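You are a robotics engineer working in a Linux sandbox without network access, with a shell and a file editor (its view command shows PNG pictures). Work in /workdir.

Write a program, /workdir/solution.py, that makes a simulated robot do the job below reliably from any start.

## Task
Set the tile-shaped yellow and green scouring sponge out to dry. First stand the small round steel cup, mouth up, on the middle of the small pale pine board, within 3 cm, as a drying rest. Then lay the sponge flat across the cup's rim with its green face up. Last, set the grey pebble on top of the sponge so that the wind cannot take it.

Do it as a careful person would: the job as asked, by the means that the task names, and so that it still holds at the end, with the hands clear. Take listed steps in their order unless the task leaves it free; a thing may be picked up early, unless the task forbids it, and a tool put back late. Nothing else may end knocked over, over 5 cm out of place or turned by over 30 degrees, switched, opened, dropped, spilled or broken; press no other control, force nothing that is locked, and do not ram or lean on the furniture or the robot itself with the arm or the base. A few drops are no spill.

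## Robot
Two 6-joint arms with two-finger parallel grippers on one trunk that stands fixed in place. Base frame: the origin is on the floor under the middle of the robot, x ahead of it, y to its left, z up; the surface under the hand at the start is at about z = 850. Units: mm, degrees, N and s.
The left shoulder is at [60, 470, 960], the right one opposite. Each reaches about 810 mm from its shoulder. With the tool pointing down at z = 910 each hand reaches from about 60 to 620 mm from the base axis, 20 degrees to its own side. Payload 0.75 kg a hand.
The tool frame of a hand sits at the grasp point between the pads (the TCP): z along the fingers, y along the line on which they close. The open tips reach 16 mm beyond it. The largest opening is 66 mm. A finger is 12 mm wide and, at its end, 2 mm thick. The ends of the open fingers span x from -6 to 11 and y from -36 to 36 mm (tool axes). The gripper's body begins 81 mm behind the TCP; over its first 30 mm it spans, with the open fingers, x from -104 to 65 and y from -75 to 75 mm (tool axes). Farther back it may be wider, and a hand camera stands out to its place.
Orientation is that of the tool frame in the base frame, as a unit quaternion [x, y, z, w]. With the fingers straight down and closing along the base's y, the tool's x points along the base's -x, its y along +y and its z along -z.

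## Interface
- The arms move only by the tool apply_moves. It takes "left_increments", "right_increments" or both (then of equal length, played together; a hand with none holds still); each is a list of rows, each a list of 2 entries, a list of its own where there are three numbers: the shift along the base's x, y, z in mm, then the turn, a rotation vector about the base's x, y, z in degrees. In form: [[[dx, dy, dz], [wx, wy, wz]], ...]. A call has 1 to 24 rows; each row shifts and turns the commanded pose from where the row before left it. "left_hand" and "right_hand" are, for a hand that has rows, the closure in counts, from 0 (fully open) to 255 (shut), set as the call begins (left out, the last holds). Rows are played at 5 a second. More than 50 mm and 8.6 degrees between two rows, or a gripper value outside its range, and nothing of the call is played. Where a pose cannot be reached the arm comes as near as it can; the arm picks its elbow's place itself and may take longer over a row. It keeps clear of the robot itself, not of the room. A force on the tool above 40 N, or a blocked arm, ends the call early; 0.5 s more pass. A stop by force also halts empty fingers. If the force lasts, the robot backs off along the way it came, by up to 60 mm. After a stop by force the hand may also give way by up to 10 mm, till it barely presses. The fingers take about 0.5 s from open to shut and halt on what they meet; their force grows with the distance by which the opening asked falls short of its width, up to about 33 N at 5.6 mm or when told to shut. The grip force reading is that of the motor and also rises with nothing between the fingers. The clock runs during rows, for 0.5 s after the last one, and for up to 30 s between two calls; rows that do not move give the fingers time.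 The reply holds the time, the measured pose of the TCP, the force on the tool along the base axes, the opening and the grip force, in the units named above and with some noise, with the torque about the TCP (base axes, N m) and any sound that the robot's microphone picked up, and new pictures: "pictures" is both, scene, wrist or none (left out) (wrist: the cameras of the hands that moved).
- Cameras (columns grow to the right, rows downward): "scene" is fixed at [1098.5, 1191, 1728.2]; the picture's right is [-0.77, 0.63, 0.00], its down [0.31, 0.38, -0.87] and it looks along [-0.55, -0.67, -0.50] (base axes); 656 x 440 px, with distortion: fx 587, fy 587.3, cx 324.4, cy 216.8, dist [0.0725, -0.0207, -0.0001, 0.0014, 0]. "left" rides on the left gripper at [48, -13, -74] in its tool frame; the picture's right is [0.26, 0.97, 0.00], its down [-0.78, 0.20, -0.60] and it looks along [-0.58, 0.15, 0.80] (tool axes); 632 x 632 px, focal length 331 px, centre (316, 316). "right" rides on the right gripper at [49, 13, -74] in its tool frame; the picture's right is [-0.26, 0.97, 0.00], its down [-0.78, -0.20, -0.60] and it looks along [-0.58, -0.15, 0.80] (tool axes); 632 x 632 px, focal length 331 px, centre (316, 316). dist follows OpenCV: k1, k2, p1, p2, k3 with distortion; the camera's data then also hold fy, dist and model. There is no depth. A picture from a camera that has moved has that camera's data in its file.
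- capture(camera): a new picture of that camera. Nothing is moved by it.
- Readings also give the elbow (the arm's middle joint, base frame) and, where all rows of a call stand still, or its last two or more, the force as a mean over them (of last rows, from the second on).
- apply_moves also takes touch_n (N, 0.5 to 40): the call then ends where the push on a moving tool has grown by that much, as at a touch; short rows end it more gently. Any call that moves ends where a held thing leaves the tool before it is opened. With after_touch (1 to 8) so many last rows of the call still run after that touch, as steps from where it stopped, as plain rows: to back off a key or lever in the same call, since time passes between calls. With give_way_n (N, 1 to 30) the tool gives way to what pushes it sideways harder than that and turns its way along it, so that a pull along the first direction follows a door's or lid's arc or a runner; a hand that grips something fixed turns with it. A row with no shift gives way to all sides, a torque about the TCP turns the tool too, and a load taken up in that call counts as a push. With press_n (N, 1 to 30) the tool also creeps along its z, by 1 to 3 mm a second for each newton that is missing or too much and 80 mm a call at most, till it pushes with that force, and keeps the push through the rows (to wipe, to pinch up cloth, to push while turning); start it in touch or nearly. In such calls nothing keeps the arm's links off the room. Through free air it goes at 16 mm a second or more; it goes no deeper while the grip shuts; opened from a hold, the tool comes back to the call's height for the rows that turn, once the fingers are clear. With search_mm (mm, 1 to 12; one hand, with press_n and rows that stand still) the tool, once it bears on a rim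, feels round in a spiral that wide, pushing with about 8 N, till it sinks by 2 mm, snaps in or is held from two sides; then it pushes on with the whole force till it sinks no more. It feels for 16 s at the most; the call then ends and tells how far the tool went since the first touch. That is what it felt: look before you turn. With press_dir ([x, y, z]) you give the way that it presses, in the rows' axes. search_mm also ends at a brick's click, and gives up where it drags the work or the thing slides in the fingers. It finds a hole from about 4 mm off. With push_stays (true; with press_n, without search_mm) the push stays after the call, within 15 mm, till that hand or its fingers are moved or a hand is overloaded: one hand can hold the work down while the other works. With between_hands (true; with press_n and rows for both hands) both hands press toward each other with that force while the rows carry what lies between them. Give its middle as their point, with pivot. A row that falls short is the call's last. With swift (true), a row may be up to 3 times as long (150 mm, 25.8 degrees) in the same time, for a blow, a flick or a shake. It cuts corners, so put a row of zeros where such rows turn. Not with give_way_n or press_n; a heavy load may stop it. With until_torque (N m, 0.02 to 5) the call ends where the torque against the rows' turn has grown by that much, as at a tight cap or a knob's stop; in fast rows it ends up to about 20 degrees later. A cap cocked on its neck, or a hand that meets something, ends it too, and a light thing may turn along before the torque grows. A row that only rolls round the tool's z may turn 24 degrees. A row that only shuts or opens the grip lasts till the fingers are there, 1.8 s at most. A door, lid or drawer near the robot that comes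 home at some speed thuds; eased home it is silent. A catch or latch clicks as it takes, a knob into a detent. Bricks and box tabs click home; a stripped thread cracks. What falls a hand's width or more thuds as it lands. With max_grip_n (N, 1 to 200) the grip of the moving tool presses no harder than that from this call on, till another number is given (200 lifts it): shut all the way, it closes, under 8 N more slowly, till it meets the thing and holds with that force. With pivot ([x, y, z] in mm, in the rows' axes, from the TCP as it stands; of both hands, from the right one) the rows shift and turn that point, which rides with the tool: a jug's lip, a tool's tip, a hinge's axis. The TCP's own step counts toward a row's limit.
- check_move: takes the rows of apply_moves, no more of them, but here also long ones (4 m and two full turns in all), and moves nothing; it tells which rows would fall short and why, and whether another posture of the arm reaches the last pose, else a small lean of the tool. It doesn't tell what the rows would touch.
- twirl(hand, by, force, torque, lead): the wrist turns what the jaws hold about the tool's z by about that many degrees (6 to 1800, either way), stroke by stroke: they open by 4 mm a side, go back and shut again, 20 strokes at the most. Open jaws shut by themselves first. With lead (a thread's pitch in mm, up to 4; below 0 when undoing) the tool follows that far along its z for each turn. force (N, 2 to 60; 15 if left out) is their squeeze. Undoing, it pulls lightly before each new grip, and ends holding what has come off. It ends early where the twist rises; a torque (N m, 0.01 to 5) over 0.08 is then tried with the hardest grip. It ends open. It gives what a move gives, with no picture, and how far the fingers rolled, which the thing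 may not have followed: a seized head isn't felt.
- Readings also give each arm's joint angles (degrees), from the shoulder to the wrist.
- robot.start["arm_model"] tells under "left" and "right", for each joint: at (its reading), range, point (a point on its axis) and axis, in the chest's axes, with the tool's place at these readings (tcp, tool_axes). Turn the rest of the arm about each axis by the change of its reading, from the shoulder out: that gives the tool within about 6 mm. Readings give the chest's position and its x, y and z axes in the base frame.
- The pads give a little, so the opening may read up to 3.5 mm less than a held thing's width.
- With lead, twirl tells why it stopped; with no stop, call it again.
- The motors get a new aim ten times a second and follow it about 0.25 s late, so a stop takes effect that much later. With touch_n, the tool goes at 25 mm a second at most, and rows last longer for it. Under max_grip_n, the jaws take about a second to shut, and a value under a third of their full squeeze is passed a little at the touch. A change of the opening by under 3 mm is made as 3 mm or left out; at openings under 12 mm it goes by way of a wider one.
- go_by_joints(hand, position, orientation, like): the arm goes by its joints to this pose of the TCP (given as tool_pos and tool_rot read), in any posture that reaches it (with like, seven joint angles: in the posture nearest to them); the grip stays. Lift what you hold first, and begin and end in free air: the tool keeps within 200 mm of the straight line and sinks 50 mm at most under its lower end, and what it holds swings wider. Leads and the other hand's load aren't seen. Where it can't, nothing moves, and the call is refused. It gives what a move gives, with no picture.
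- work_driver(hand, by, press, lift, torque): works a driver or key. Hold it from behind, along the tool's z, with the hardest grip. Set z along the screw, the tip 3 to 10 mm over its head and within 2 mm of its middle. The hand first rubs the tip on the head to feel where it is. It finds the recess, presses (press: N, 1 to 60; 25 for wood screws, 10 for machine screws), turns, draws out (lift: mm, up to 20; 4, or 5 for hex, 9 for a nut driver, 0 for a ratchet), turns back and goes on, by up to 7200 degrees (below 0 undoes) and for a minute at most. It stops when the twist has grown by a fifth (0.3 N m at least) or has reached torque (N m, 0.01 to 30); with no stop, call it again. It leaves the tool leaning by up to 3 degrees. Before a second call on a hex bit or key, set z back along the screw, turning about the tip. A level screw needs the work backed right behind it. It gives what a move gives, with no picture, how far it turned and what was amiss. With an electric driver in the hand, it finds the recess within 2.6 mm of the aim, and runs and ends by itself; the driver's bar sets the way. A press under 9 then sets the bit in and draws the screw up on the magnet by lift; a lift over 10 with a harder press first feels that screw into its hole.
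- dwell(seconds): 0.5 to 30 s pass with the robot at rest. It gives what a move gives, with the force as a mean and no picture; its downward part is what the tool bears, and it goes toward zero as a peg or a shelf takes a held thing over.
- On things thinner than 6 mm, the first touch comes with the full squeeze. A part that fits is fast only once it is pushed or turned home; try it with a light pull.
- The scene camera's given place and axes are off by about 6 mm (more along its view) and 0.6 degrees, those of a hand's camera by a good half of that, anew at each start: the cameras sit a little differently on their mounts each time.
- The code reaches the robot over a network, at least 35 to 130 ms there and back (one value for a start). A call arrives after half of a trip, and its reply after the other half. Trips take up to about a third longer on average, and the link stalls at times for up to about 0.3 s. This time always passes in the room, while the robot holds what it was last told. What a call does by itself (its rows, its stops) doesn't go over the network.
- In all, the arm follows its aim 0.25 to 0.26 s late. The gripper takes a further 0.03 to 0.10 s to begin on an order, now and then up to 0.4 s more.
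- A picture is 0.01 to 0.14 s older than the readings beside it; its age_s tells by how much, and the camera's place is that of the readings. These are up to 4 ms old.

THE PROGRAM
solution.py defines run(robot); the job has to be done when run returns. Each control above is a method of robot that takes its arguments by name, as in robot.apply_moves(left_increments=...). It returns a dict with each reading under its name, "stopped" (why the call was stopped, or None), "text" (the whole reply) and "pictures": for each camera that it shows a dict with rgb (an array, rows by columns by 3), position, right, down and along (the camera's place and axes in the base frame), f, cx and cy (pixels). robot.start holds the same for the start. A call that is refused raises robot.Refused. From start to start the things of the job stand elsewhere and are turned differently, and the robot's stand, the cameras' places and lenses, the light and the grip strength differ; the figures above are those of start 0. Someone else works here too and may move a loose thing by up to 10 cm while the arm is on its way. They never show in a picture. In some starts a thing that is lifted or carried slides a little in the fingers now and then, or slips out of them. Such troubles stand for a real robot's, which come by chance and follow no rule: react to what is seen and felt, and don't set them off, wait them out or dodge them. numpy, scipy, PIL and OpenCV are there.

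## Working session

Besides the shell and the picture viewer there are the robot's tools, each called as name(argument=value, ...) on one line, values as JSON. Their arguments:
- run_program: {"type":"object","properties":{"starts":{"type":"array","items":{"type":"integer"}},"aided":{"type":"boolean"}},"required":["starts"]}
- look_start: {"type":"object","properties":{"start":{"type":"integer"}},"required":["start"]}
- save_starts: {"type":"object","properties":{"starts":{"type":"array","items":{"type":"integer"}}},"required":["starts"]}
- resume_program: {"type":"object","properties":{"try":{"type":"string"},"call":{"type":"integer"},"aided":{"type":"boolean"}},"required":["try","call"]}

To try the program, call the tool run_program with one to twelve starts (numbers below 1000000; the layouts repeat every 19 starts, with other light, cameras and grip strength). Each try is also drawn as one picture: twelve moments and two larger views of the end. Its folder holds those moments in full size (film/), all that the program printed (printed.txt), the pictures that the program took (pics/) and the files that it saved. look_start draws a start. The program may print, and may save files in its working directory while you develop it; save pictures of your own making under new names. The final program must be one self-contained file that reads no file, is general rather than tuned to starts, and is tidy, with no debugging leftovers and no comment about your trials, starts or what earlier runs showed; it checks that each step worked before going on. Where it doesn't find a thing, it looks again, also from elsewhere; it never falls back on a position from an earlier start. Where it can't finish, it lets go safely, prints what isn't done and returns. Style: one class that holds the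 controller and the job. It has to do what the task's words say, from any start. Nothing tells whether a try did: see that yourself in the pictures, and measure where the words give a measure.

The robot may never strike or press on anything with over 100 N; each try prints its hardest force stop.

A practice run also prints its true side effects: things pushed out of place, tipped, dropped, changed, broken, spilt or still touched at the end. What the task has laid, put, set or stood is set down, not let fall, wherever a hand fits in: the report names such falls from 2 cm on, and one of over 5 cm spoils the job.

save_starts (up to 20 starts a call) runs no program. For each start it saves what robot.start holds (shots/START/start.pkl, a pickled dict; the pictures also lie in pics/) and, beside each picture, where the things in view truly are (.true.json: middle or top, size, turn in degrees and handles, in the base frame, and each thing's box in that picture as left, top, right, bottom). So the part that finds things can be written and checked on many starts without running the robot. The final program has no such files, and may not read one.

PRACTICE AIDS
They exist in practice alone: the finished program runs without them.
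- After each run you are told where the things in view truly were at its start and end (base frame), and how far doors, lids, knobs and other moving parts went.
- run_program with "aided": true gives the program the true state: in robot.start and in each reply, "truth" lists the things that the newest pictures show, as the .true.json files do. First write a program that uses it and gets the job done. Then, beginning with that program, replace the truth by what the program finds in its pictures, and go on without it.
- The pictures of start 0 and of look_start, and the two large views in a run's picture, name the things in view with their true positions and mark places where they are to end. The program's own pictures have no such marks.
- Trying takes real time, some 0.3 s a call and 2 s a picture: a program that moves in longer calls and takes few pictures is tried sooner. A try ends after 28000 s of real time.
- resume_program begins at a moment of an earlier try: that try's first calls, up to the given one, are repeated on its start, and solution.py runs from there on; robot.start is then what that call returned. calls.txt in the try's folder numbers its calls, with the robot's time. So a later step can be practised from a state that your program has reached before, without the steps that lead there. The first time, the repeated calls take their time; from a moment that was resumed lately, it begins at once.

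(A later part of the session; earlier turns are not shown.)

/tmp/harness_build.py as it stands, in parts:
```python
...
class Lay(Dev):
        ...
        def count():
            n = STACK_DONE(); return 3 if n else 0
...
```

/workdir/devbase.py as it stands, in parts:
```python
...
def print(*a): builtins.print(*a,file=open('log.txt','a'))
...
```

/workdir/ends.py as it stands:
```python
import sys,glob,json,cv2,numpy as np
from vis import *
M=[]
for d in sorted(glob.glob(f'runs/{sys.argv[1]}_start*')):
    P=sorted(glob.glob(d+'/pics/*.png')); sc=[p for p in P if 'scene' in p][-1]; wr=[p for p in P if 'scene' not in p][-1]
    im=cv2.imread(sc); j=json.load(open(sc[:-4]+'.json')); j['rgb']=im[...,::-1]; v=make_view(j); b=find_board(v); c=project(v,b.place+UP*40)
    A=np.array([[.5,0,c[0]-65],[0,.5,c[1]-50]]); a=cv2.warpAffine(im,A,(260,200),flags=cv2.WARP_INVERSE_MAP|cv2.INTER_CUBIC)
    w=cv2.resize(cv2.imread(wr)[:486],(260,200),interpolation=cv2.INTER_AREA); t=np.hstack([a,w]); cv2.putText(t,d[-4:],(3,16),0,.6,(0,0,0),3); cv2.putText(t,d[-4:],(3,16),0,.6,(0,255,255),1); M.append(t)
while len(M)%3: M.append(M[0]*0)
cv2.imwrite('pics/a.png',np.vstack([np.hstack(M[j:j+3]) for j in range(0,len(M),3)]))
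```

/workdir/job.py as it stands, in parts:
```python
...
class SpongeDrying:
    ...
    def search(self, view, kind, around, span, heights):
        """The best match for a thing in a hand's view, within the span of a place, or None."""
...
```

```bash
cd /workdir && grep -n "UNWIND\|TROUBLE\|PLAN\|FAR\|TEXT\|STEPS\|TIPPED\|lying ->" runs/049_start425/log.txt | cut -c1-220; echo; grep -c UNWIND runs/049_start42*/log.txt
```

```text
4:#4 STEPS 0 board [ 445. -105.  865.] {'cup': array([538., 188., 881.]), 'sponge': array([ 373., -290.,  880.]), 'pebble': array([350., 136., 868.])} shift [0. 0. 0.] cup-board None
40:   TEXT 0]]
42:   TEXT 0]] | stops so far: 1, the hardest at 40 N | stopped in row 3 (left hand): the force on the tool passed its limit at 40 N (the readings are from after the stop); the commanded pose is now the measured one
43:#38 TROUBLE RuntimeError: the left hand was stopped in row 3 (left hand): the force on the tool passed its limit at 40 N (the readings are from after the stop); the commanded pose is now the measured one
44:   TEXT 0]] | stops so far: 2, the hardest at 40 N | stopped in row 4 (left hand): the force on the tool passed its limit at 40 N (the readings are from after the stop); the commanded pose is now the measured one
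48:   TEXT 0]] | stops so far: 3, the hardest at 40 N | stopped in row 3 (left hand): the force on the tool passed its limit at 40 N (the readings are from after the stop); the commanded pose is now the measured one
49:   TEXT 0]] | stops so far: 3, the hardest at 40 N
68:   TEXT 0]] | stops so far: 3, the hardest at 40 N
70:   TEXT 0]] | stops so far: 3, the hardest at 40 N
72:   TEXT 0]] | stops so far: 3, the hardest at 40 N
74:#64 UNWIND [-43.7, 0.6, 0.0, 82.6, -0.2, 97.2, -43.7] [319.1, 719.0, 1095.5] None
75:#65 STEPS 0 board [ 445. -105.  865.] {'sponge': array([ 372., -290.,  880.]), 'pebble': array([350., 136., 868.]), 'cup': array([513., 198., 881.])} shift [0. 0. 0.] cup-board None
105:   TEXT 0]] | stops so far: 3, the hardest at 40 N
107:   TEXT 0]] | stops so far: 3, the hardest at 40 N
132:FAR
137:#123 STEPS 0 board [ 445. -105.  865.] {'sponge': array([ 372., -290.,  880.]), 'pebble': array([350., 136., 868.]), 'cup': array([618., -10., 881.])} shift [0. 0. 0.] cup-board None
139:#123 t=159.4 PLAN {'cost': 18.7, 'kind': 'cup', 'hand': 'right', 'tilt': 45, 'side': 1, 'take': 59.5, 'put': 23.5, 'spot': None}
143:#125 t=166.8 PLAN {'cost': 21.8, 'kind': 'cup', 'hand': 'right', 'tilt': 45, 'side': 1, 'take': 59.0, 'put': 22.7, 'spot': None}
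176:   TEXT 0]] | stops so far: 3, the hardest at 40 N | stopped in row 4 (right hand): the held thing left the tool; the commanded pose is now the measured one
177:#156 TROUBLE RuntimeError: the cup slipped out of the fingers
185:#164 STEPS 0 board [ 442.  -107.7  865. ] {'sponge': array([ 372., -290.,  880.]), 'pebble': array([347., 134., 868.]), 'cup': array([602.,  -6., 881.])} shift [-0.5 -0.2  0. ] cup-board None
187:#164 t=211.9 PLAN {'cost': 11.7, 'kind': 'cup', 'hand': 'right', 'tilt': 45, 'side': -1, 'take': 20.5, 'put': 63.5, 'spot': None}
197:   lying -> False
200:#173 t=225.8 PLAN {'cost': 17.0, 'kind': 'cup', 'hand': 'right', 'tilt': 45, 'side': -1, 'take': 20.2, 'put': 63.0, 'spot': None}
272:#240 STEPS 0 board [ 445.6 -122.6  865. ] {'sponge': array([ 375., -305.,  880.]), 'pebble': array([351., 119., 868.]), 'cup': array([ 460., -135.,  891.])} shift [  3.1 -15.1   0. ] cup-board [ 14.8 -12.6  25.8]
274:#240 t=298.9 PLAN {'cost': 0.0, 'kind': 'cup', 'hand': 'right', 'tilt': 20, 'side': -1, 'take': 39.9, 'put': 42.0, 'spot': None}
279:#243 t=307.2 PLAN {'cost': 0.0, 'kind': 'cup', 'hand': 'right', 'tilt': 20, 'side': -1, 'take': 39.1, 'put': 41.2, 'spot': None}
327:#287 STEPS 1 board [ 449.7 -122.1  865. ] {'sponge': array([ 379., -305.,  880.]), 'pebble': array([355., 119., 868.]), 'cup': array([ 448., -127.,  888.])} shift [  7.2 -14.6   0. ] cup-board [-1.4 -5.3 22.7]

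runs/049_start423/log.txt:0
runs/049_start425/log.txt:1
runs/049_start426/log.txt:0
```

```bash
cd /workdir && cat vis.py job.py > solution.py && cp solution.py final_d.py && python - <<'E'
import ast,re,collections
src=open('solution.py').read(); t=ast.parse(src)
names=[n.name for n in ast.walk(t) if isinstance(n,(ast.FunctionDef,ast.ClassDef))]
for n in t.body:
    if isinstance(n,ast.Assign):
        for x in ast.walk(n.targets[0]):
            if isinstance(x,ast.Name): names.append(x.id)
    if isinstance(n,(ast.Import,ast.ImportFrom)): names+=[a.asname or a.name for a in n.names]
print('unused',[n for n in set(names) if len(re.findall(r'\b'+n+r'\b',src))<2])
print('lines',src.count('\n'),'longest',max(map(len,src.splitlines())))
print([l for l in src.splitlines() if re.search(r'open\(|pickle|truth|start \d|trial|debug',l)])
E
python -c "import solution"; md5sum solution.py
```

```text
unused ['__init__']
lines 1360 longest 136
[]
be4b224b6c44ed6a2de4b008f3cf7333  solution.py
```

run_program(starts=[4001,4002,4003,4004,4005,4006,4007,4008,4009,4010,4011,4012])

```text
start 4001: the program ran to its end; ended at 244 s after 171 calls; force stops 0; side effects: none; picture: runs/050_start4001/film.png
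truly, at the start (base frame, mm): pastry ring middle [539.0, 247.0, 865.0], turned -161.0 degrees; pine board middle [433.0, -62.0, 857.0], turned 0.0 degrees; scouring sponge middle [566.0, -279.0, 865.0]; cloth weight middle [392.0, 250.0, 867.0], turned 91.0 degrees
truly, at the end (base frame, mm): pastry ring middle [436.0, -55.0, 880.0], turned -155.0 degrees; pine board middle [433.0, -62.0, 857.0], turned 0.0 degrees; scouring sponge middle [433.0, -53.0, 911.0]; cloth weight middle [432.0, -51.0, 942.0], turned 125.0 degrees
Mishap: the pebble is no longer where it was
Done: the cup stands on the board, the sponge lies across it and the pebble on top.

start 4002: the program ran to its end; ended at 322 s after 239 calls; force stops 0; side effects: none; picture: runs/050_start4002/film.png
truly, at the start (base frame, mm): pastry ring middle [494.0, 161.0, 865.0], turned 138.0 degrees; pine board middle [598.0, -107.0, 857.0], turned -98.0 degrees; scouring sponge middle [595.0, -288.0, 865.0]; cloth weight middle [391.0, 250.0, 867.0], turned -156.0 degrees
truly, at the end (base frame, mm): pastry ring middle [592.0, -109.0, 880.0], turned 117.0 degrees; pine board middle [598.0, -107.0, 857.0], turned -98.0 degrees; scouring sponge middle [590.0, -109.0, 911.0]; cloth weight middle [595.0, -109.0, 942.0], turned 34.0 degrees
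Done: the cup stands on the board, the sponge lies across it and the pebble on top.

start 4003: the program ran to its end; ended at 224 s after 154 calls; force stops 0; side effects: none; picture: runs/050_start4003/film.png
truly, at the start (base frame, mm): pastry ring middle [541.0, 199.0, 865.0], turned -27.0 degrees; pine board middle [512.0, -33.0, 857.0], turned 124.0 degrees; scouring sponge middle [566.0, -305.0, 865.0]; cloth weight middle [352.0, 175.0, 867.0], turned -39.0 degrees
truly, at the end (base frame, mm): pastry ring middle [501.0, -32.0, 880.0], turned -68.0 degrees; pine board middle [512.0, -33.0, 857.0], turned 124.0 degrees; scouring sponge middle [495.0, -30.0, 911.0]; cloth weight middle [496.0, -30.0, 942.0], turned -70.0 degrees
Done: the cup stands on the board, the sponge lies across it and the pebble on top.

start 4004: the program ran to its end; ended at 292 s after 207 calls; force stops 0; side effects: none; picture: runs/050_start4004/film.png
truly, at the start (base frame, mm): pastry ring middle [487.0, 139.0, 865.0], turned 28.0 degrees; pine board middle [458.0, -154.0, 857.0], turned -85.0 degrees; scouring sponge middle [335.0, -368.0, 865.0]; cloth weight middle [347.0, 106.0, 867.0], turned 0.0 degrees
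truly, at the end (base frame, mm): pastry ring middle [461.0, -159.0, 880.0], turned 25.0 degrees; pine board middle [458.0, -154.0, 857.0], turned -85.0 degrees; scouring sponge middle [456.0, -157.0, 911.0]; cloth weight middle [458.0, -154.0, 942.0], turned 14.0 degrees
Mishap: the cup is no longer where it was
Done: the cup stands on the board, the sponge lies across it and the pebble on top.

start 4005: the program ran to its end; ended at 230 s after 173 calls; force stops 0; side effects: none; picture: runs/050_start4005/film.png
truly, at the start (base frame, mm): pastry ring middle [579.0, 121.0, 865.0], turned 48.0 degrees; pine board middle [448.0, -82.0, 857.0], turned 85.0 degrees; scouring sponge middle [577.0, -297.0, 865.0]; cloth weight middle [460.0, 176.0, 867.0], turned -84.0 degrees
truly, at the end (base frame, mm): pastry ring middle [442.0, -82.0, 880.0], turned 85.0 degrees; pine board middle [448.0, -82.0, 857.0], turned 85.0 degrees; scouring sponge middle [439.0, -82.0, 911.0]; cloth weight middle [434.0, -75.0, 942.0], turned -55.0 degrees
Done: the cup stands on the board, the sponge lies across it and the pebble on top.

start 4006: the program ran to its end; ended at 262 s after 168 calls; force stops 0; side effects: none; picture: runs/050_start4006/film.png
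truly, at the start (base frame, mm): pastry ring middle [617.0, 218.0, 865.0], turned 111.0 degrees; pine board middle [531.0, -28.0, 857.0], turned 50.0 degrees; scouring sponge middle [491.0, -253.0, 865.0]; cloth weight middle [327.0, 194.0, 867.0], turned -127.0 degrees
truly, at the end (base frame, mm): pastry ring middle [533.0, -12.0, 880.0], turned 94.0 degrees; pine board middle [531.0, -28.0, 857.0], turned 50.0 degrees; scouring sponge middle [530.0, -10.0, 911.0]; cloth weight middle [537.0, -6.0, 942.0], turned -32.0 degrees
Mishap: the cup is no longer where it was
Done: the cup stands on the board, the sponge lies across it and the pebble on top.

start 4007: the program ran to its end; ended at 284 s after 199 calls; force stops 0; side effects: none; picture: runs/050_start4007/film.png
truly, at the start (base frame, mm): pastry ring middle [571.0, 215.0, 865.0], turned -27.0 degrees; pine board middle [572.0, -41.0, 857.0], turned 116.0 degrees; scouring sponge middle [505.0, -241.0, 865.0]; cloth weight middle [434.0, 167.0, 867.0], turned -24.0 degrees
truly, at the end (base frame, mm): pastry ring middle [570.0, -32.0, 880.0], turned -26.0 degrees; pine board middle [572.0, -41.0, 857.0], turned 116.0 degrees; scouring sponge middle [569.0, -32.0, 911.0]; cloth weight middle [568.0, -33.0, 942.0], turned -145.0 degrees
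Done: the cup stands on the board, the sponge lies across it and the pebble on top.

start 4008: the program ran to its end; ended at 252 s after 174 calls; force stops 0; side effects: none; picture: runs/050_start4008/film.png
truly, at the start (base frame, mm): pastry ring middle [655.0, 116.0, 865.0], turned 104.0 degrees; pine board middle [476.0, -87.0, 857.0], turned -67.0 degrees; scouring sponge middle [345.0, -328.0, 865.0]; cloth weight middle [327.0, 179.0, 867.0], turned 16.0 degrees
truly, at the end (base frame, mm): pastry ring middle [471.0, -78.0, 880.0], turned 99.0 degrees; pine board middle [476.0, -87.0, 857.0], turned -67.0 degrees; scouring sponge middle [474.0, -81.0, 911.0]; cloth weight middle [476.0, -83.0, 942.0], turned -51.0 degrees
Mishap: the cup is no longer where it was
Done: the cup stands on the board, the sponge lies across it and the pebble on top.

start 4009: the program ran to its end; ended at 224 s after 153 calls; force stops 0; side effects: none; picture: runs/050_start4009/film.png
truly, at the start (base frame, mm): pastry ring middle [557.0, 279.0, 865.0], turned -51.0 degrees; pine board middle [541.0, 7.0, 857.0], turned -96.0 degrees; scouring sponge middle [528.0, -211.0, 865.0]; cloth weight middle [379.0, 233.0, 867.0], turned 81.0 degrees
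truly, at the end (base frame, mm): pastry ring middle [544.0, 11.0, 880.0], turned -25.0 degrees; pine board middle [541.0, 7.0, 857.0], turned -96.0 degrees; scouring sponge middle [545.0, 11.0, 911.0]; cloth weight middle [540.0, 17.0, 942.0], turned 127.0 degrees
Mishap: the cup is no longer where it was
Done: the cup stands on the board, the sponge lies across it and the pebble on top.

start 4010: the program ran to its end; ended at 225 s after 160 calls; force stops 0; side effects: none; picture: runs/050_start4010/film.png
truly, at the start (base frame, mm): pastry ring middle [677.0, 215.0, 865.0], turned -144.0 degrees; pine board middle [553.0, -38.0, 857.0], turned 96.0 degrees; scouring sponge middle [408.0, -333.0, 865.0]; cloth weight middle [490.0, 232.0, 867.0], turned -108.0 degrees
truly, at the end (base frame, mm): pastry ring middle [551.0, -32.0, 880.0], turned -135.0 degrees; pine board middle [553.0, -38.0, 857.0], turned 96.0 degrees; scouring sponge middle [554.0, -34.0, 911.0]; cloth weight middle [557.0, -26.0, 942.0], turned -48.0 degrees
Done: the cup stands on the board, the sponge lies across it and the pebble on top.

start 4011: the program ran to its end; ended at 216 s after 155 calls; force stops 0; side effects: none; picture: runs/050_start4011/film.png
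truly, at the start (base frame, mm): pastry ring middle [597.0, 109.0, 865.0], turned -150.0 degrees; pine board middle [448.0, -117.0, 857.0], turned -81.0 degrees; scouring sponge middle [340.0, -303.0, 865.0]; cloth weight middle [415.0, 239.0, 867.0], turned 23.0 degrees
truly, at the end (base frame, mm): pastry ring middle [446.0, -111.0, 880.0], turned -171.0 degrees; pine board middle [448.0, -117.0, 857.0], turned -81.0 degrees; scouring sponge middle [446.0, -110.0, 911.0]; cloth weight middle [446.0, -114.0, 942.0], turned -62.0 degrees
Done: the cup stands on the board, the sponge lies across it and the pebble on top.

start 4012: the program ran to its end; ended at 225 s after 165 calls; force stops 0; side effects: none; picture: runs/050_start4012/film.png
truly, at the start (base frame, mm): pastry ring middle [487.0, 180.0, 865.0], turned -21.0 degrees; pine board middle [478.0, -82.0, 857.0], turned 25.0 degrees; scouring sponge middle [509.0, -337.0, 865.0]; cloth weight middle [381.0, 165.0, 867.0], turned 31.0 degrees
truly, at the end (base frame, mm): pastry ring middle [470.0, -79.0, 880.0], turned -3.0 degrees; pine board middle [478.0, -82.0, 857.0], turned 25.0 degrees; scouring sponge middle [468.0, -76.0, 911.0]; cloth weight middle [473.0, -77.0, 942.0], turned -59.0 degrees
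Done: the cup stands on the board, the sponge lies across it and the pebble on top.
```

```bash
cd /workdir && python ends.py 050
```

```text
(no output)
```

View /workdir/pics/a.png

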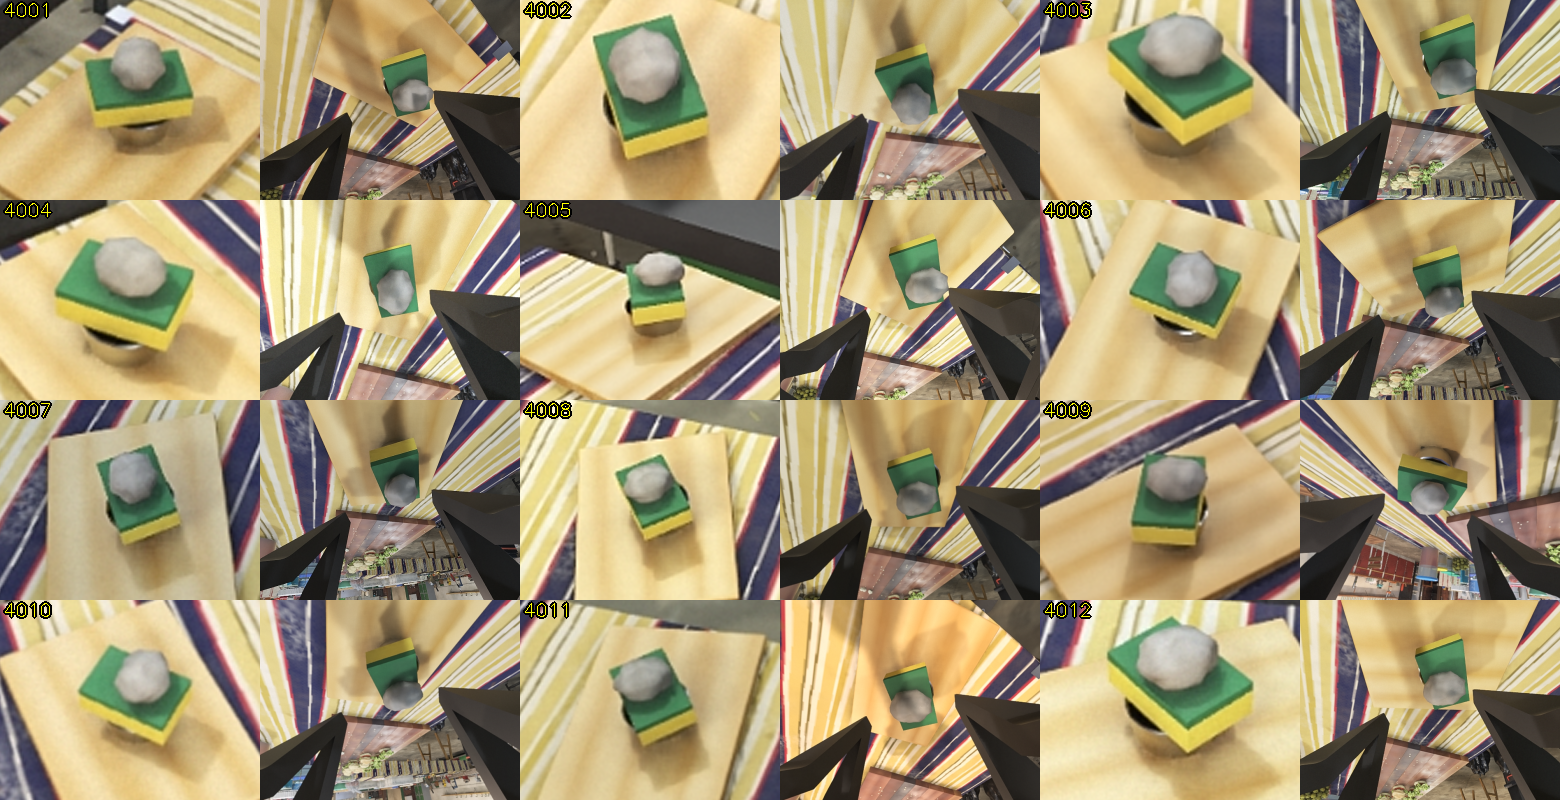

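run_program(starts=[3042,2024])

```text
start 3042: the program ran to its end; ended at 309 s after 211 calls; force stops 0; side effects: none; picture: runs/051_start3042/film.png
truly, at the start (base frame, mm): pastry ring middle [597.0, 109.0, 865.0], turned -150.0 degrees; pine board middle [448.0, -117.0, 857.0], turned -81.0 degrees; scouring sponge middle [340.0, -303.0, 865.0]; cloth weight middle [415.0, 239.0, 867.0], turned 23.0 degrees
truly, at the end (base frame, mm): pastry ring middle [449.0, -110.0, 880.0], turned -98.0 degrees; pine board middle [448.0, -117.0, 857.0], turned -81.0 degrees; scouring sponge middle [450.0, -109.0, 911.0]; cloth weight middle [448.0, -116.0, 942.0], turned -63.0 degrees
Mishap: the cup slipped out of the fingers
Mishap: the cup is no longer where it was
Done: the cup stands on the board, the sponge lies across it and the pebble on top.

start 2024: the program ran to its end; ended at 220 s after 155 calls; force stops 0; side effects: none; picture: runs/051_start2024/film.png
truly, at the start (base frame, mm): pastry ring middle [547.0, 239.0, 865.0], turned 16.0 degrees; pine board middle [525.0, -42.0, 857.0], turned -144.0 degrees; scouring sponge middle [521.0, -346.0, 865.0]; cloth weight middle [378.0, 167.0, 867.0], turned -15.0 degrees
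truly, at the end (base frame, mm): pastry ring middle [515.0, -40.0, 880.0], turned -42.0 degrees; pine board middle [525.0, -42.0, 857.0], turned -144.0 degrees; scouring sponge middle [512.0, -39.0, 911.0]; cloth weight middle [514.0, -42.0, 942.0], turned -52.0 degrees
Done: the cup stands on the board, the sponge lies across it and the pebble on top.
```

```bash
cd /workdir && ls runs/051_start3042 runs/051_start3042/pics | head -80; sed -n 1,75p runs/051_start3042/calls.txt | cut -c1-200; sed -n 139,178p runs/049_start425/log.txt | cut -c1-170
```

```text
runs/051_start3042:
calls.txt
film
film.png
pics
printed.txt
solution.py

runs/051_start3042/pics:
000_left.json
000_left.png
000_right.json
000_right.png
000_scene.json
000_scene.png
005_scene.json
005_scene.png
009_left.json
009_left.png
011_left.json
011_left.png
016_left.json
016_left.png
023_left.json
023_left.png
050_scene.json
050_scene.png
053_left.json
053_left.png
056_left.json
056_left.png
059_left.json
059_left.png
062_left.json
062_left.png
070_scene.json
070_scene.png
073_left.json
073_left.png
076_left.json
076_left.png
079_left.json
079_left.png
081_left.json
081_left.png
086_left.json
086_left.png
093_left.json
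093_left.png
133_right.json
133_right.png
135_scene.json
135_scene.png
138_right.json
138_right.png
142_right.json
142_right.png
144_right.json
144_right.png
149_right.json
149_right.png
164_right.json
164_right.png
167_right.json
167_right.png
170_right.json
170_right.png
188_right.json
188_right.png
190_scene.json
190_scene.png
193_left.json
193_left.png
195_left.json
195_left.png
198_left.json
198_left.png
203_left.json
203_left.png
206_left.json
1 1.2 s apply_moves
2 4.2 s apply_moves
3 5.2 s apply_moves
4 5.3 s capture
5 13.6 s apply_moves
6 14.6 s apply_moves
7 14.7 s capture
8 17.8 s apply_moves
9 17.9 s capture
10 19.8 s apply_moves
11 21.0 s apply_moves
12 22.0 s apply_moves
13 22.1 s capture
14 23.3 s apply_moves
15 24.3 s apply_moves
16 25.3 s apply_moves
17 26.3 s apply_moves
18 27.3 s apply_moves
19 27.4 s capture
20 28.6 s apply_moves
21 29.6 s apply_moves
22 30.6 s apply_moves
23 31.6 s apply_moves
24 32.6 s apply_moves
25 33.6 s apply_moves
26 35.4 s apply_moves
27 36.8 s apply_moves
28 39.0 s apply_moves
29 40.2 s apply_moves
30 41.6 s apply_moves
31 42.6 s apply_moves
32 43.6 s apply_moves
33 45.7 s apply_moves
34 47.3 s apply_moves
35 48.5 s apply_moves
36 49.6 s apply_moves
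37 55.0 s apply_moves
38 56.0 s apply_moves
39 57.2 s apply_moves
40 58.8 s apply_moves
41 58.9 s capture
42 67.3 s apply_moves
43 67.5 s capture
44 69.9 s apply_moves
45 70.9 s apply_moves
46 71.0 s capture
47 72.4 s apply_moves
48 72.5 s capture
49 75.7 s apply_moves
50 76.8 s apply_moves
51 76.9 s capture
52 78.6 s apply_moves
53 79.8 s apply_moves
54 80.9 s apply_moves
55 86.3 s apply_moves
56 87.5 s apply_moves
57 87.6 s capture
58 95.5 s apply_moves
59 95.6 s capture
60 98.1 s apply_moves
61 99.1 s apply_moves
62 99.2 s capture
63 100.6 s apply_moves
64 100.7 s capture
65 103.6 s apply_moves
66 103.7 s capture
67 105.4 s apply_moves
68 106.6 s apply_moves
69 107.6 s apply_moves
70 107.7 s capture
71 109.1 s apply_moves
72 110.1 s apply_moves
73 111.1 s apply_moves
74 112.1 s apply_moves
75 113.1 s apply_moves
#123 t=159.4 PLAN {'cost': 18.7, 'kind': 'cup', 'hand': 'right', 'tilt': 45, 'side': 1, 'take': 59.5, 'put': 23.5, 'spot': None}
      #124 r by [254.8 458.1 -64.4] at [554.8 -65.  996.7] lag [0.4 3.4 4.2] w 66.1 reach 580 F 32
#125 search cup [622.3 -18.2 868.3] sc 0.94 slant 1.4 yaw 180 -true [  1.3  -6.2 -12.2]
#125 tie True [ 4.5 -5.1  0. ]
#125 t=166.8 PLAN {'cost': 21.8, 'kind': 'cup', 'hand': 'right', 'tilt': 45, 'side': 1, 'take': 59.0, 'put': 22.7, 'spot': None}
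      #126 r by [ 25.1  42.2 -44.2] at [577.1 -20.6 952.7] lag [3.2 1.2 4. ] w 66.1 reach 571 F 14
#127 follow cup [616.9  -9.6 869.1] sc 0.90 slant 1.6 yaw 180 -true [ -4.1   2.4 -11.4]
#128 fingers right 45.8 F 0.0
   true {'cup': array([621. , -12. , 880.5]), 'sponge': array([ 375., -289.,  880.]), 'pebble': array([351. , 132. , 867.5])} [0, None, 0] tcp [577.4 -20.4 952.5]
      #130 r by [  6.4  20.7 -31.2] at [585.   -2.8 919.6] lag [1.7 4.2 5.9] w 45.8 reach 585 F 33
      #131 r by [-1.9  2.6  0. ] at [583.3  -0.7 919.4] lag [1.5 4.6 6.1] w 45.8 reach 585 F 19
      #132 r by [-0.3  0.4  0. ] at [583.   -0.2 918.6] lag [1.5 4.5 6.9] w 45.8 reach 585 F 30
      #133 r by [ 0.1 -0.1  0. ] at [583.1   0.  918.7] lag [1.4 4.2 6.8] w 45.8 reach 585 F 29
      #134 r by [ 0.1 -0.2  0. ] at [583.    0.  918.8] lag [1.7 4.  6.7] w 45.8 reach 585 F 13
#135 follow cup [619.8  -9.7 871.1] sc 0.96 slant 1.0 yaw 0 -true [-1.2  2.3 -9.4]
      #136 r by [ 0.6 -0.3 -9.4] at [583.5  -1.  909.8] lag [1.7 4.7 6.3] w 45.8 reach 586 F 33
      #137 r by [ 0.4  1.  -5.1] at [585.4   1.3 910.4] lag [0.2 3.4 0.5] w 45.8 reach 585 F 8
      #138 r by [ 0.6  0.3 -4.8] at [583.9   1.1 900.3] lag [2.3 3.9 5.9] w 45.8 reach 587 F 34
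#138 lowered, over goal [-6.1 -3.6  0.5]
#139 follow cup [620.5  -9.5 871.1] sc 0.83 slant 0.5 yaw 0 -true [-0.5  2.5 -9.4]
      #140 r by [ 1.2 -1.6  0. ] at [584.2   3.  900.1] lag [3.3 0.4 6.1] w 45.8 reach 586 F 12
      #141 r by [ 2.  -2.6  0. ] at [585.6   0.5 899.6] lag [3.9 0.3 6.6] w 45.8 reach 586 F 7
      #142 r by [ 0.3 -0.4  0. ] at [585.9   0.1 899.4] lag [3.9 0.3 6.8] w 45.8 reach 586 F 8
      #143 r by [-0.  0.  0.] at [586.1  -0.  899.3] lag [3.7 0.4 6.9] w 45.8 reach 586 F 10
      #144 r by [-0.1  0.2  0. ] at [586.3  -0.1 899.1] lag [3.3 0.7 7.1] w 45.8 reach 586 F 9
#145 follow cup [617.5 -10.2 874.4] sc 0.69 slant 2.9 yaw 0 -true [-3.5  1.8 -6.1]
      #146 r by [  0.6   2.9 -15.3] at [589.5   2.  890.9] lag [ 0.7  1.5 -0. ] w 45.8 reach 586 F 10
      #147 r by [ -1.7   1.5 -10.6] at [588.5   1.8 877.3] lag [-0.   3.1  3. ] w 45.8 reach 586 F 17
      #148 r by [-0.7  1.7 -4.5] at [587.5   2.2 873.2] lag [0.3 4.4 2.6] w 45.8 reach 586 F 10
      #149 r by [ 0.3  1.3 -4. ] at [587.9   5.1 871.3] lag [0.1 2.8 0.5] w 45.8 reach 585 F 9
      #150 r by [-0.1 -1.6 -3.9] at [587.1   5.4 868.8] lag [ 0.8  0.8 -0.9] w 46.2 reach 585 F 10
      #151 r by [ 0.7 -1.9 -1.4] at [586.8   4.9 868.4] lag [ 1.8 -0.6 -1.9] w 45.8 reach 585 F 11
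#151 lowered, over goal [-1.   1.4  1. ]
#153 fingers right 11.2 F 21.1
   true {'cup': array([610. , -14. , 881.5]), 'sponge': array([ 375., -289.,  880.]), 'pebble': array([351. , 132. , 867.5])} [1, None, 0] tcp [587.6   2.6 866.1]
#154 tie True [-0.5 -0.2  0. ]
      #155 r by [-5.5 -4.3 65.1] at [578.4  -3.  892.7] lag [ 4.7  3.  39. ] w 9.4 reach 587 F 10
   TEXT 0]] | stops so far: 3, the hardest at 40 N | stopped in row 4 (right hand): the held thing left the tool; the commanded pose is now the measured one
#156 TROUBLE RuntimeError: the cup slipped out of the fingers
#157 fingers right 30.1 F 0.0
```

View /workdir/runs/051_start3042/film.png

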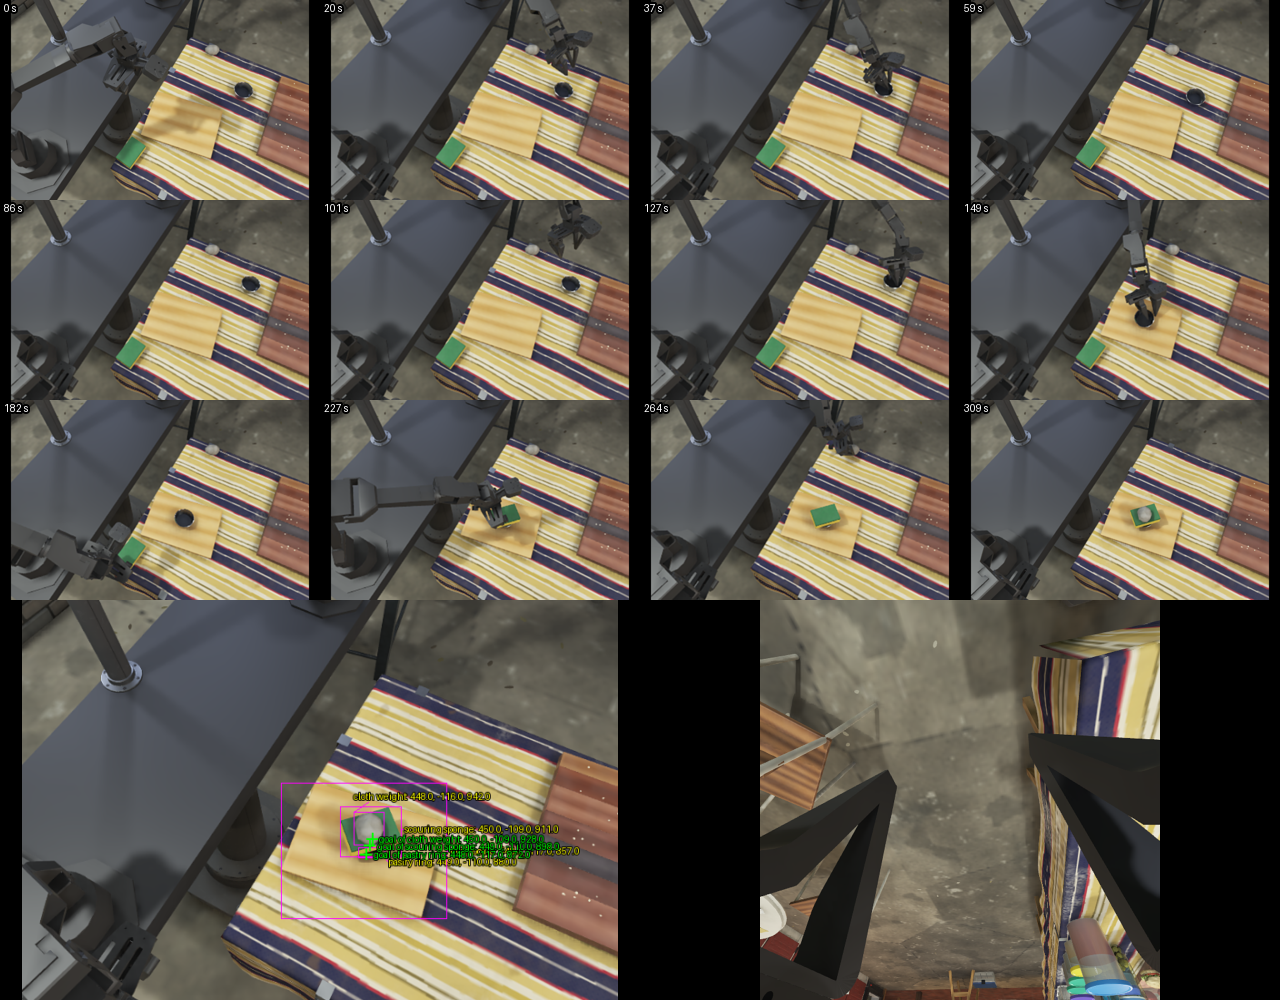

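run_program(starts=[4013,4014,4015,4016,4017,4018,4019,4020,4021,4022,4023,4024])

```text
start 4013: the program ran to its end; ended at 228 s after 167 calls; force stops 0; side effects: none; picture: runs/052_start4013/film.png
truly, at the start (base frame, mm): pastry ring middle [554.0, 212.0, 865.0], turned 36.0 degrees; pine board middle [465.0, -19.0, 857.0], turned -122.0 degrees; scouring sponge middle [549.0, -333.0, 865.0]; cloth weight middle [439.0, 213.0, 867.0], turned -158.0 degrees
truly, at the end (base frame, mm): pastry ring middle [458.0, -19.0, 880.0], turned -6.0 degrees; pine board middle [465.0, -19.0, 857.0], turned -122.0 degrees; scouring sponge middle [453.0, -17.0, 911.0]; cloth weight middle [454.0, -15.0, 942.0], turned 121.0 degrees
Done: the cup stands on the board, the sponge lies across it and the pebble on top.

start 4014: the program ran to its end; ended at 220 s after 153 calls; force stops 0; side effects: none; picture: runs/052_start4014/film.png
truly, at the start (base frame, mm): pastry ring middle [580.0, 144.0, 865.0], turned -35.0 degrees; pine board middle [396.0, -77.0, 857.0], turned -161.0 degrees; scouring sponge middle [377.0, -293.0, 865.0]; cloth weight middle [481.0, 155.0, 867.0], turned 143.0 degrees
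truly, at the end (base frame, mm): pastry ring middle [383.0, -78.0, 880.0], turned -77.0 degrees; pine board middle [396.0, -77.0, 857.0], turned -161.0 degrees; scouring sponge middle [375.0, -77.0, 911.0]; cloth weight middle [378.0, -76.0, 942.0], turned 112.0 degrees
Done: the cup stands on the board, the sponge lies across it and the pebble on top.

start 4015: the program ran to its end; ended at 227 s after 159 calls; force stops 0; side effects: none; picture: runs/052_start4015/film.png
truly, at the start (base frame, mm): pastry ring middle [625.0, 296.0, 865.0], turned -107.0 degrees; pine board middle [578.0, 30.0, 857.0], turned 175.0 degrees; scouring sponge middle [360.0, -153.0, 865.0]; cloth weight middle [400.0, 221.0, 867.0], turned 27.0 degrees
truly, at the end (base frame, mm): pastry ring middle [570.0, 25.0, 880.0], turned -148.0 degrees; pine board middle [578.0, 30.0, 857.0], turned 175.0 degrees; scouring sponge middle [570.0, 25.0, 911.0]; cloth weight middle [573.0, 23.0, 942.0], turned -63.0 degrees
Done: the cup stands on the board, the sponge lies across it and the pebble on top.

start 4016: the program ran to its end; ended at 205 s after 155 calls; force stops 0; side effects: none; picture: runs/052_start4016/film.png
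truly, at the start (base frame, mm): pastry ring middle [541.0, 185.0, 865.0], turned -172.0 degrees; pine board middle [447.0, -107.0, 857.0], turned 79.0 degrees; scouring sponge middle [375.0, -289.0, 865.0]; cloth weight middle [351.0, 132.0, 867.0], turned 75.0 degrees
truly, at the end (base frame, mm): pastry ring middle [447.0, -99.0, 880.0], turned -158.0 degrees; pine board middle [447.0, -107.0, 857.0], turned 79.0 degrees; scouring sponge middle [444.0, -99.0, 911.0]; cloth weight middle [447.0, -98.0, 942.0], turned 47.0 degrees
Done: the cup stands on the board, the sponge lies across it and the pebble on top.

start 4017: the program ran to its end; ended at 218 s after 151 calls; force stops 0; side effects: none; picture: runs/052_start4017/film.png
truly, at the start (base frame, mm): pastry ring middle [495.0, 188.0, 865.0], turned -17.0 degrees; pine board middle [438.0, -95.0, 857.0], turned 110.0 degrees; scouring sponge middle [341.0, -327.0, 865.0]; cloth weight middle [340.0, 181.0, 867.0], turned -111.0 degrees
truly, at the end (base frame, mm): pastry ring middle [443.0, -97.0, 880.0], turned -26.0 degrees; pine board middle [438.0, -95.0, 857.0], turned 110.0 degrees; scouring sponge middle [443.0, -94.0, 911.0]; cloth weight middle [449.0, -92.0, 942.0], turned -64.0 degrees
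Done: the cup stands on the board, the sponge lies across it and the pebble on top.

start 4018: the program ran to its end; ended at 214 s after 159 calls; force stops 0; side effects: none; picture: runs/052_start4018/film.png
truly, at the start (base frame, mm): pastry ring middle [644.0, 195.0, 865.0], turned -111.0 degrees; pine board middle [406.0, 18.0, 857.0], turned 101.0 degrees; scouring sponge middle [580.0, -268.0, 865.0]; cloth weight middle [384.0, 239.0, 867.0], turned -72.0 degrees
truly, at the end (base frame, mm): pastry ring middle [399.0, 18.0, 880.0], turned -110.0 degrees; pine board middle [406.0, 18.0, 857.0], turned 101.0 degrees; scouring sponge middle [394.0, 16.0, 911.0]; cloth weight middle [394.0, 15.0, 942.0], turned -62.0 degrees
Done: the cup stands on the board, the sponge lies across it and the pebble on top.

start 4019: the program ran to its end; ended at 224 s after 156 calls; force stops 0; side effects: none; picture: runs/052_start4019/film.png
truly, at the start (base frame, mm): pastry ring middle [547.0, 239.0, 865.0], turned 16.0 degrees; pine board middle [525.0, -42.0, 857.0], turned -144.0 degrees; scouring sponge middle [521.0, -346.0, 865.0]; cloth weight middle [378.0, 167.0, 867.0], turned -15.0 degrees
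truly, at the end (base frame, mm): pastry ring middle [528.0, -39.0, 880.0], turned 9.0 degrees; pine board middle [525.0, -42.0, 857.0], turned -144.0 degrees; scouring sponge middle [523.0, -38.0, 911.0]; cloth weight middle [522.0, -41.0, 942.0], turned -53.0 degrees
Done: the cup stands on the board, the sponge lies across it and the pebble on top.

start 4020: the program ran to its end; ended at 233 s after 162 calls; force stops 0; side effects: none; picture: runs/052_start4020/film.png
truly, at the start (base frame, mm): pastry ring middle [539.0, 247.0, 865.0], turned -161.0 degrees; pine board middle [433.0, -62.0, 857.0], turned 0.0 degrees; scouring sponge middle [566.0, -279.0, 865.0]; cloth weight middle [392.0, 250.0, 867.0], turned 91.0 degrees
truly, at the end (base frame, mm): pastry ring middle [437.0, -62.0, 880.0], turned -137.0 degrees; pine board middle [433.0, -62.0, 857.0], turned 0.0 degrees; scouring sponge middle [433.0, -59.0, 911.0]; cloth weight middle [431.0, -57.0, 942.0], turned 130.0 degrees
Mishap: the cup is no longer where it was
Done: the cup stands on the board, the sponge lies across it and the pebble on top.

start 4021: the program ran to its end; ended at 345 s after 242 calls; force stops 0; side effects: none; picture: runs/052_start4021/film.png
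truly, at the start (base frame, mm): pastry ring middle [494.0, 161.0, 865.0], turned 138.0 degrees; pine board middle [598.0, -107.0, 857.0], turned -98.0 degrees; scouring sponge middle [595.0, -288.0, 865.0]; cloth weight middle [391.0, 250.0, 867.0], turned -156.0 degrees
truly, at the end (base frame, mm): pastry ring middle [592.0, -110.0, 880.0], turned 96.0 degrees; pine board middle [598.0, -107.0, 857.0], turned -98.0 degrees; scouring sponge middle [592.0, -110.0, 911.0]; cloth weight middle [596.0, -115.0, 942.0], turned 33.0 degrees
Done: the cup stands on the board, the sponge lies across it and the pebble on top.

start 4022: the program ran to its end; ended at 218 s after 150 calls; force stops 0; side effects: none; picture: runs/052_start4022/film.png
truly, at the start (base frame, mm): pastry ring middle [541.0, 199.0, 865.0], turned -27.0 degrees; pine board middle [512.0, -33.0, 857.0], turned 124.0 degrees; scouring sponge middle [566.0, -305.0, 865.0]; cloth weight middle [352.0, 175.0, 867.0], turned -39.0 degrees
truly, at the end (base frame, mm): pastry ring middle [504.0, -26.0, 880.0], turned -46.0 degrees; pine board middle [512.0, -33.0, 857.0], turned 124.0 degrees; scouring sponge middle [502.0, -27.0, 911.0]; cloth weight middle [505.0, -29.0, 942.0], turned -65.0 degrees
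Done: the cup stands on the board, the sponge lies across it and the pebble on top.

start 4023: the program ran to its end; ended at 280 s after 199 calls; force stops 0; side effects: none; picture: runs/052_start4023/film.png
truly, at the start (base frame, mm): pastry ring middle [487.0, 139.0, 865.0], turned 28.0 degrees; pine board middle [458.0, -154.0, 857.0], turned -85.0 degrees; scouring sponge middle [335.0, -368.0, 865.0]; cloth weight middle [347.0, 106.0, 867.0], turned 0.0 degrees
truly, at the end (base frame, mm): pastry ring middle [455.0, -160.0, 880.0], turned -7.0 degrees; pine board middle [458.0, -154.0, 857.0], turned -85.0 degrees; scouring sponge middle [449.0, -160.0, 911.0]; cloth weight middle [454.0, -155.0, 942.0], turned -11.0 degrees
Done: the cup stands on the board, the sponge lies across it and the pebble on top.

start 4024: the program ran to its end; ended at 277 s after 195 calls; force stops 0; side effects: none; picture: runs/052_start4024/film.png
truly, at the start (base frame, mm): pastry ring middle [579.0, 121.0, 865.0], turned 48.0 degrees; pine board middle [448.0, -82.0, 857.0], turned 85.0 degrees; scouring sponge middle [577.0, -297.0, 865.0]; cloth weight middle [460.0, 176.0, 867.0], turned -84.0 degrees
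truly, at the end (base frame, mm): pastry ring middle [448.0, -70.0, 880.0], turned 30.0 degrees; pine board middle [448.0, -82.0, 857.0], turned 85.0 degrees; scouring sponge middle [446.0, -71.0, 911.0]; cloth weight middle [452.0, -70.0, 942.0], turned -50.0 degrees
Mishap: the pebble slipped out of the fingers
Done: the cup stands on the board, the sponge lies across it and the pebble on top.
```

```bash
cd /workdir && python ends.py 052
```

```text
(no output)
```

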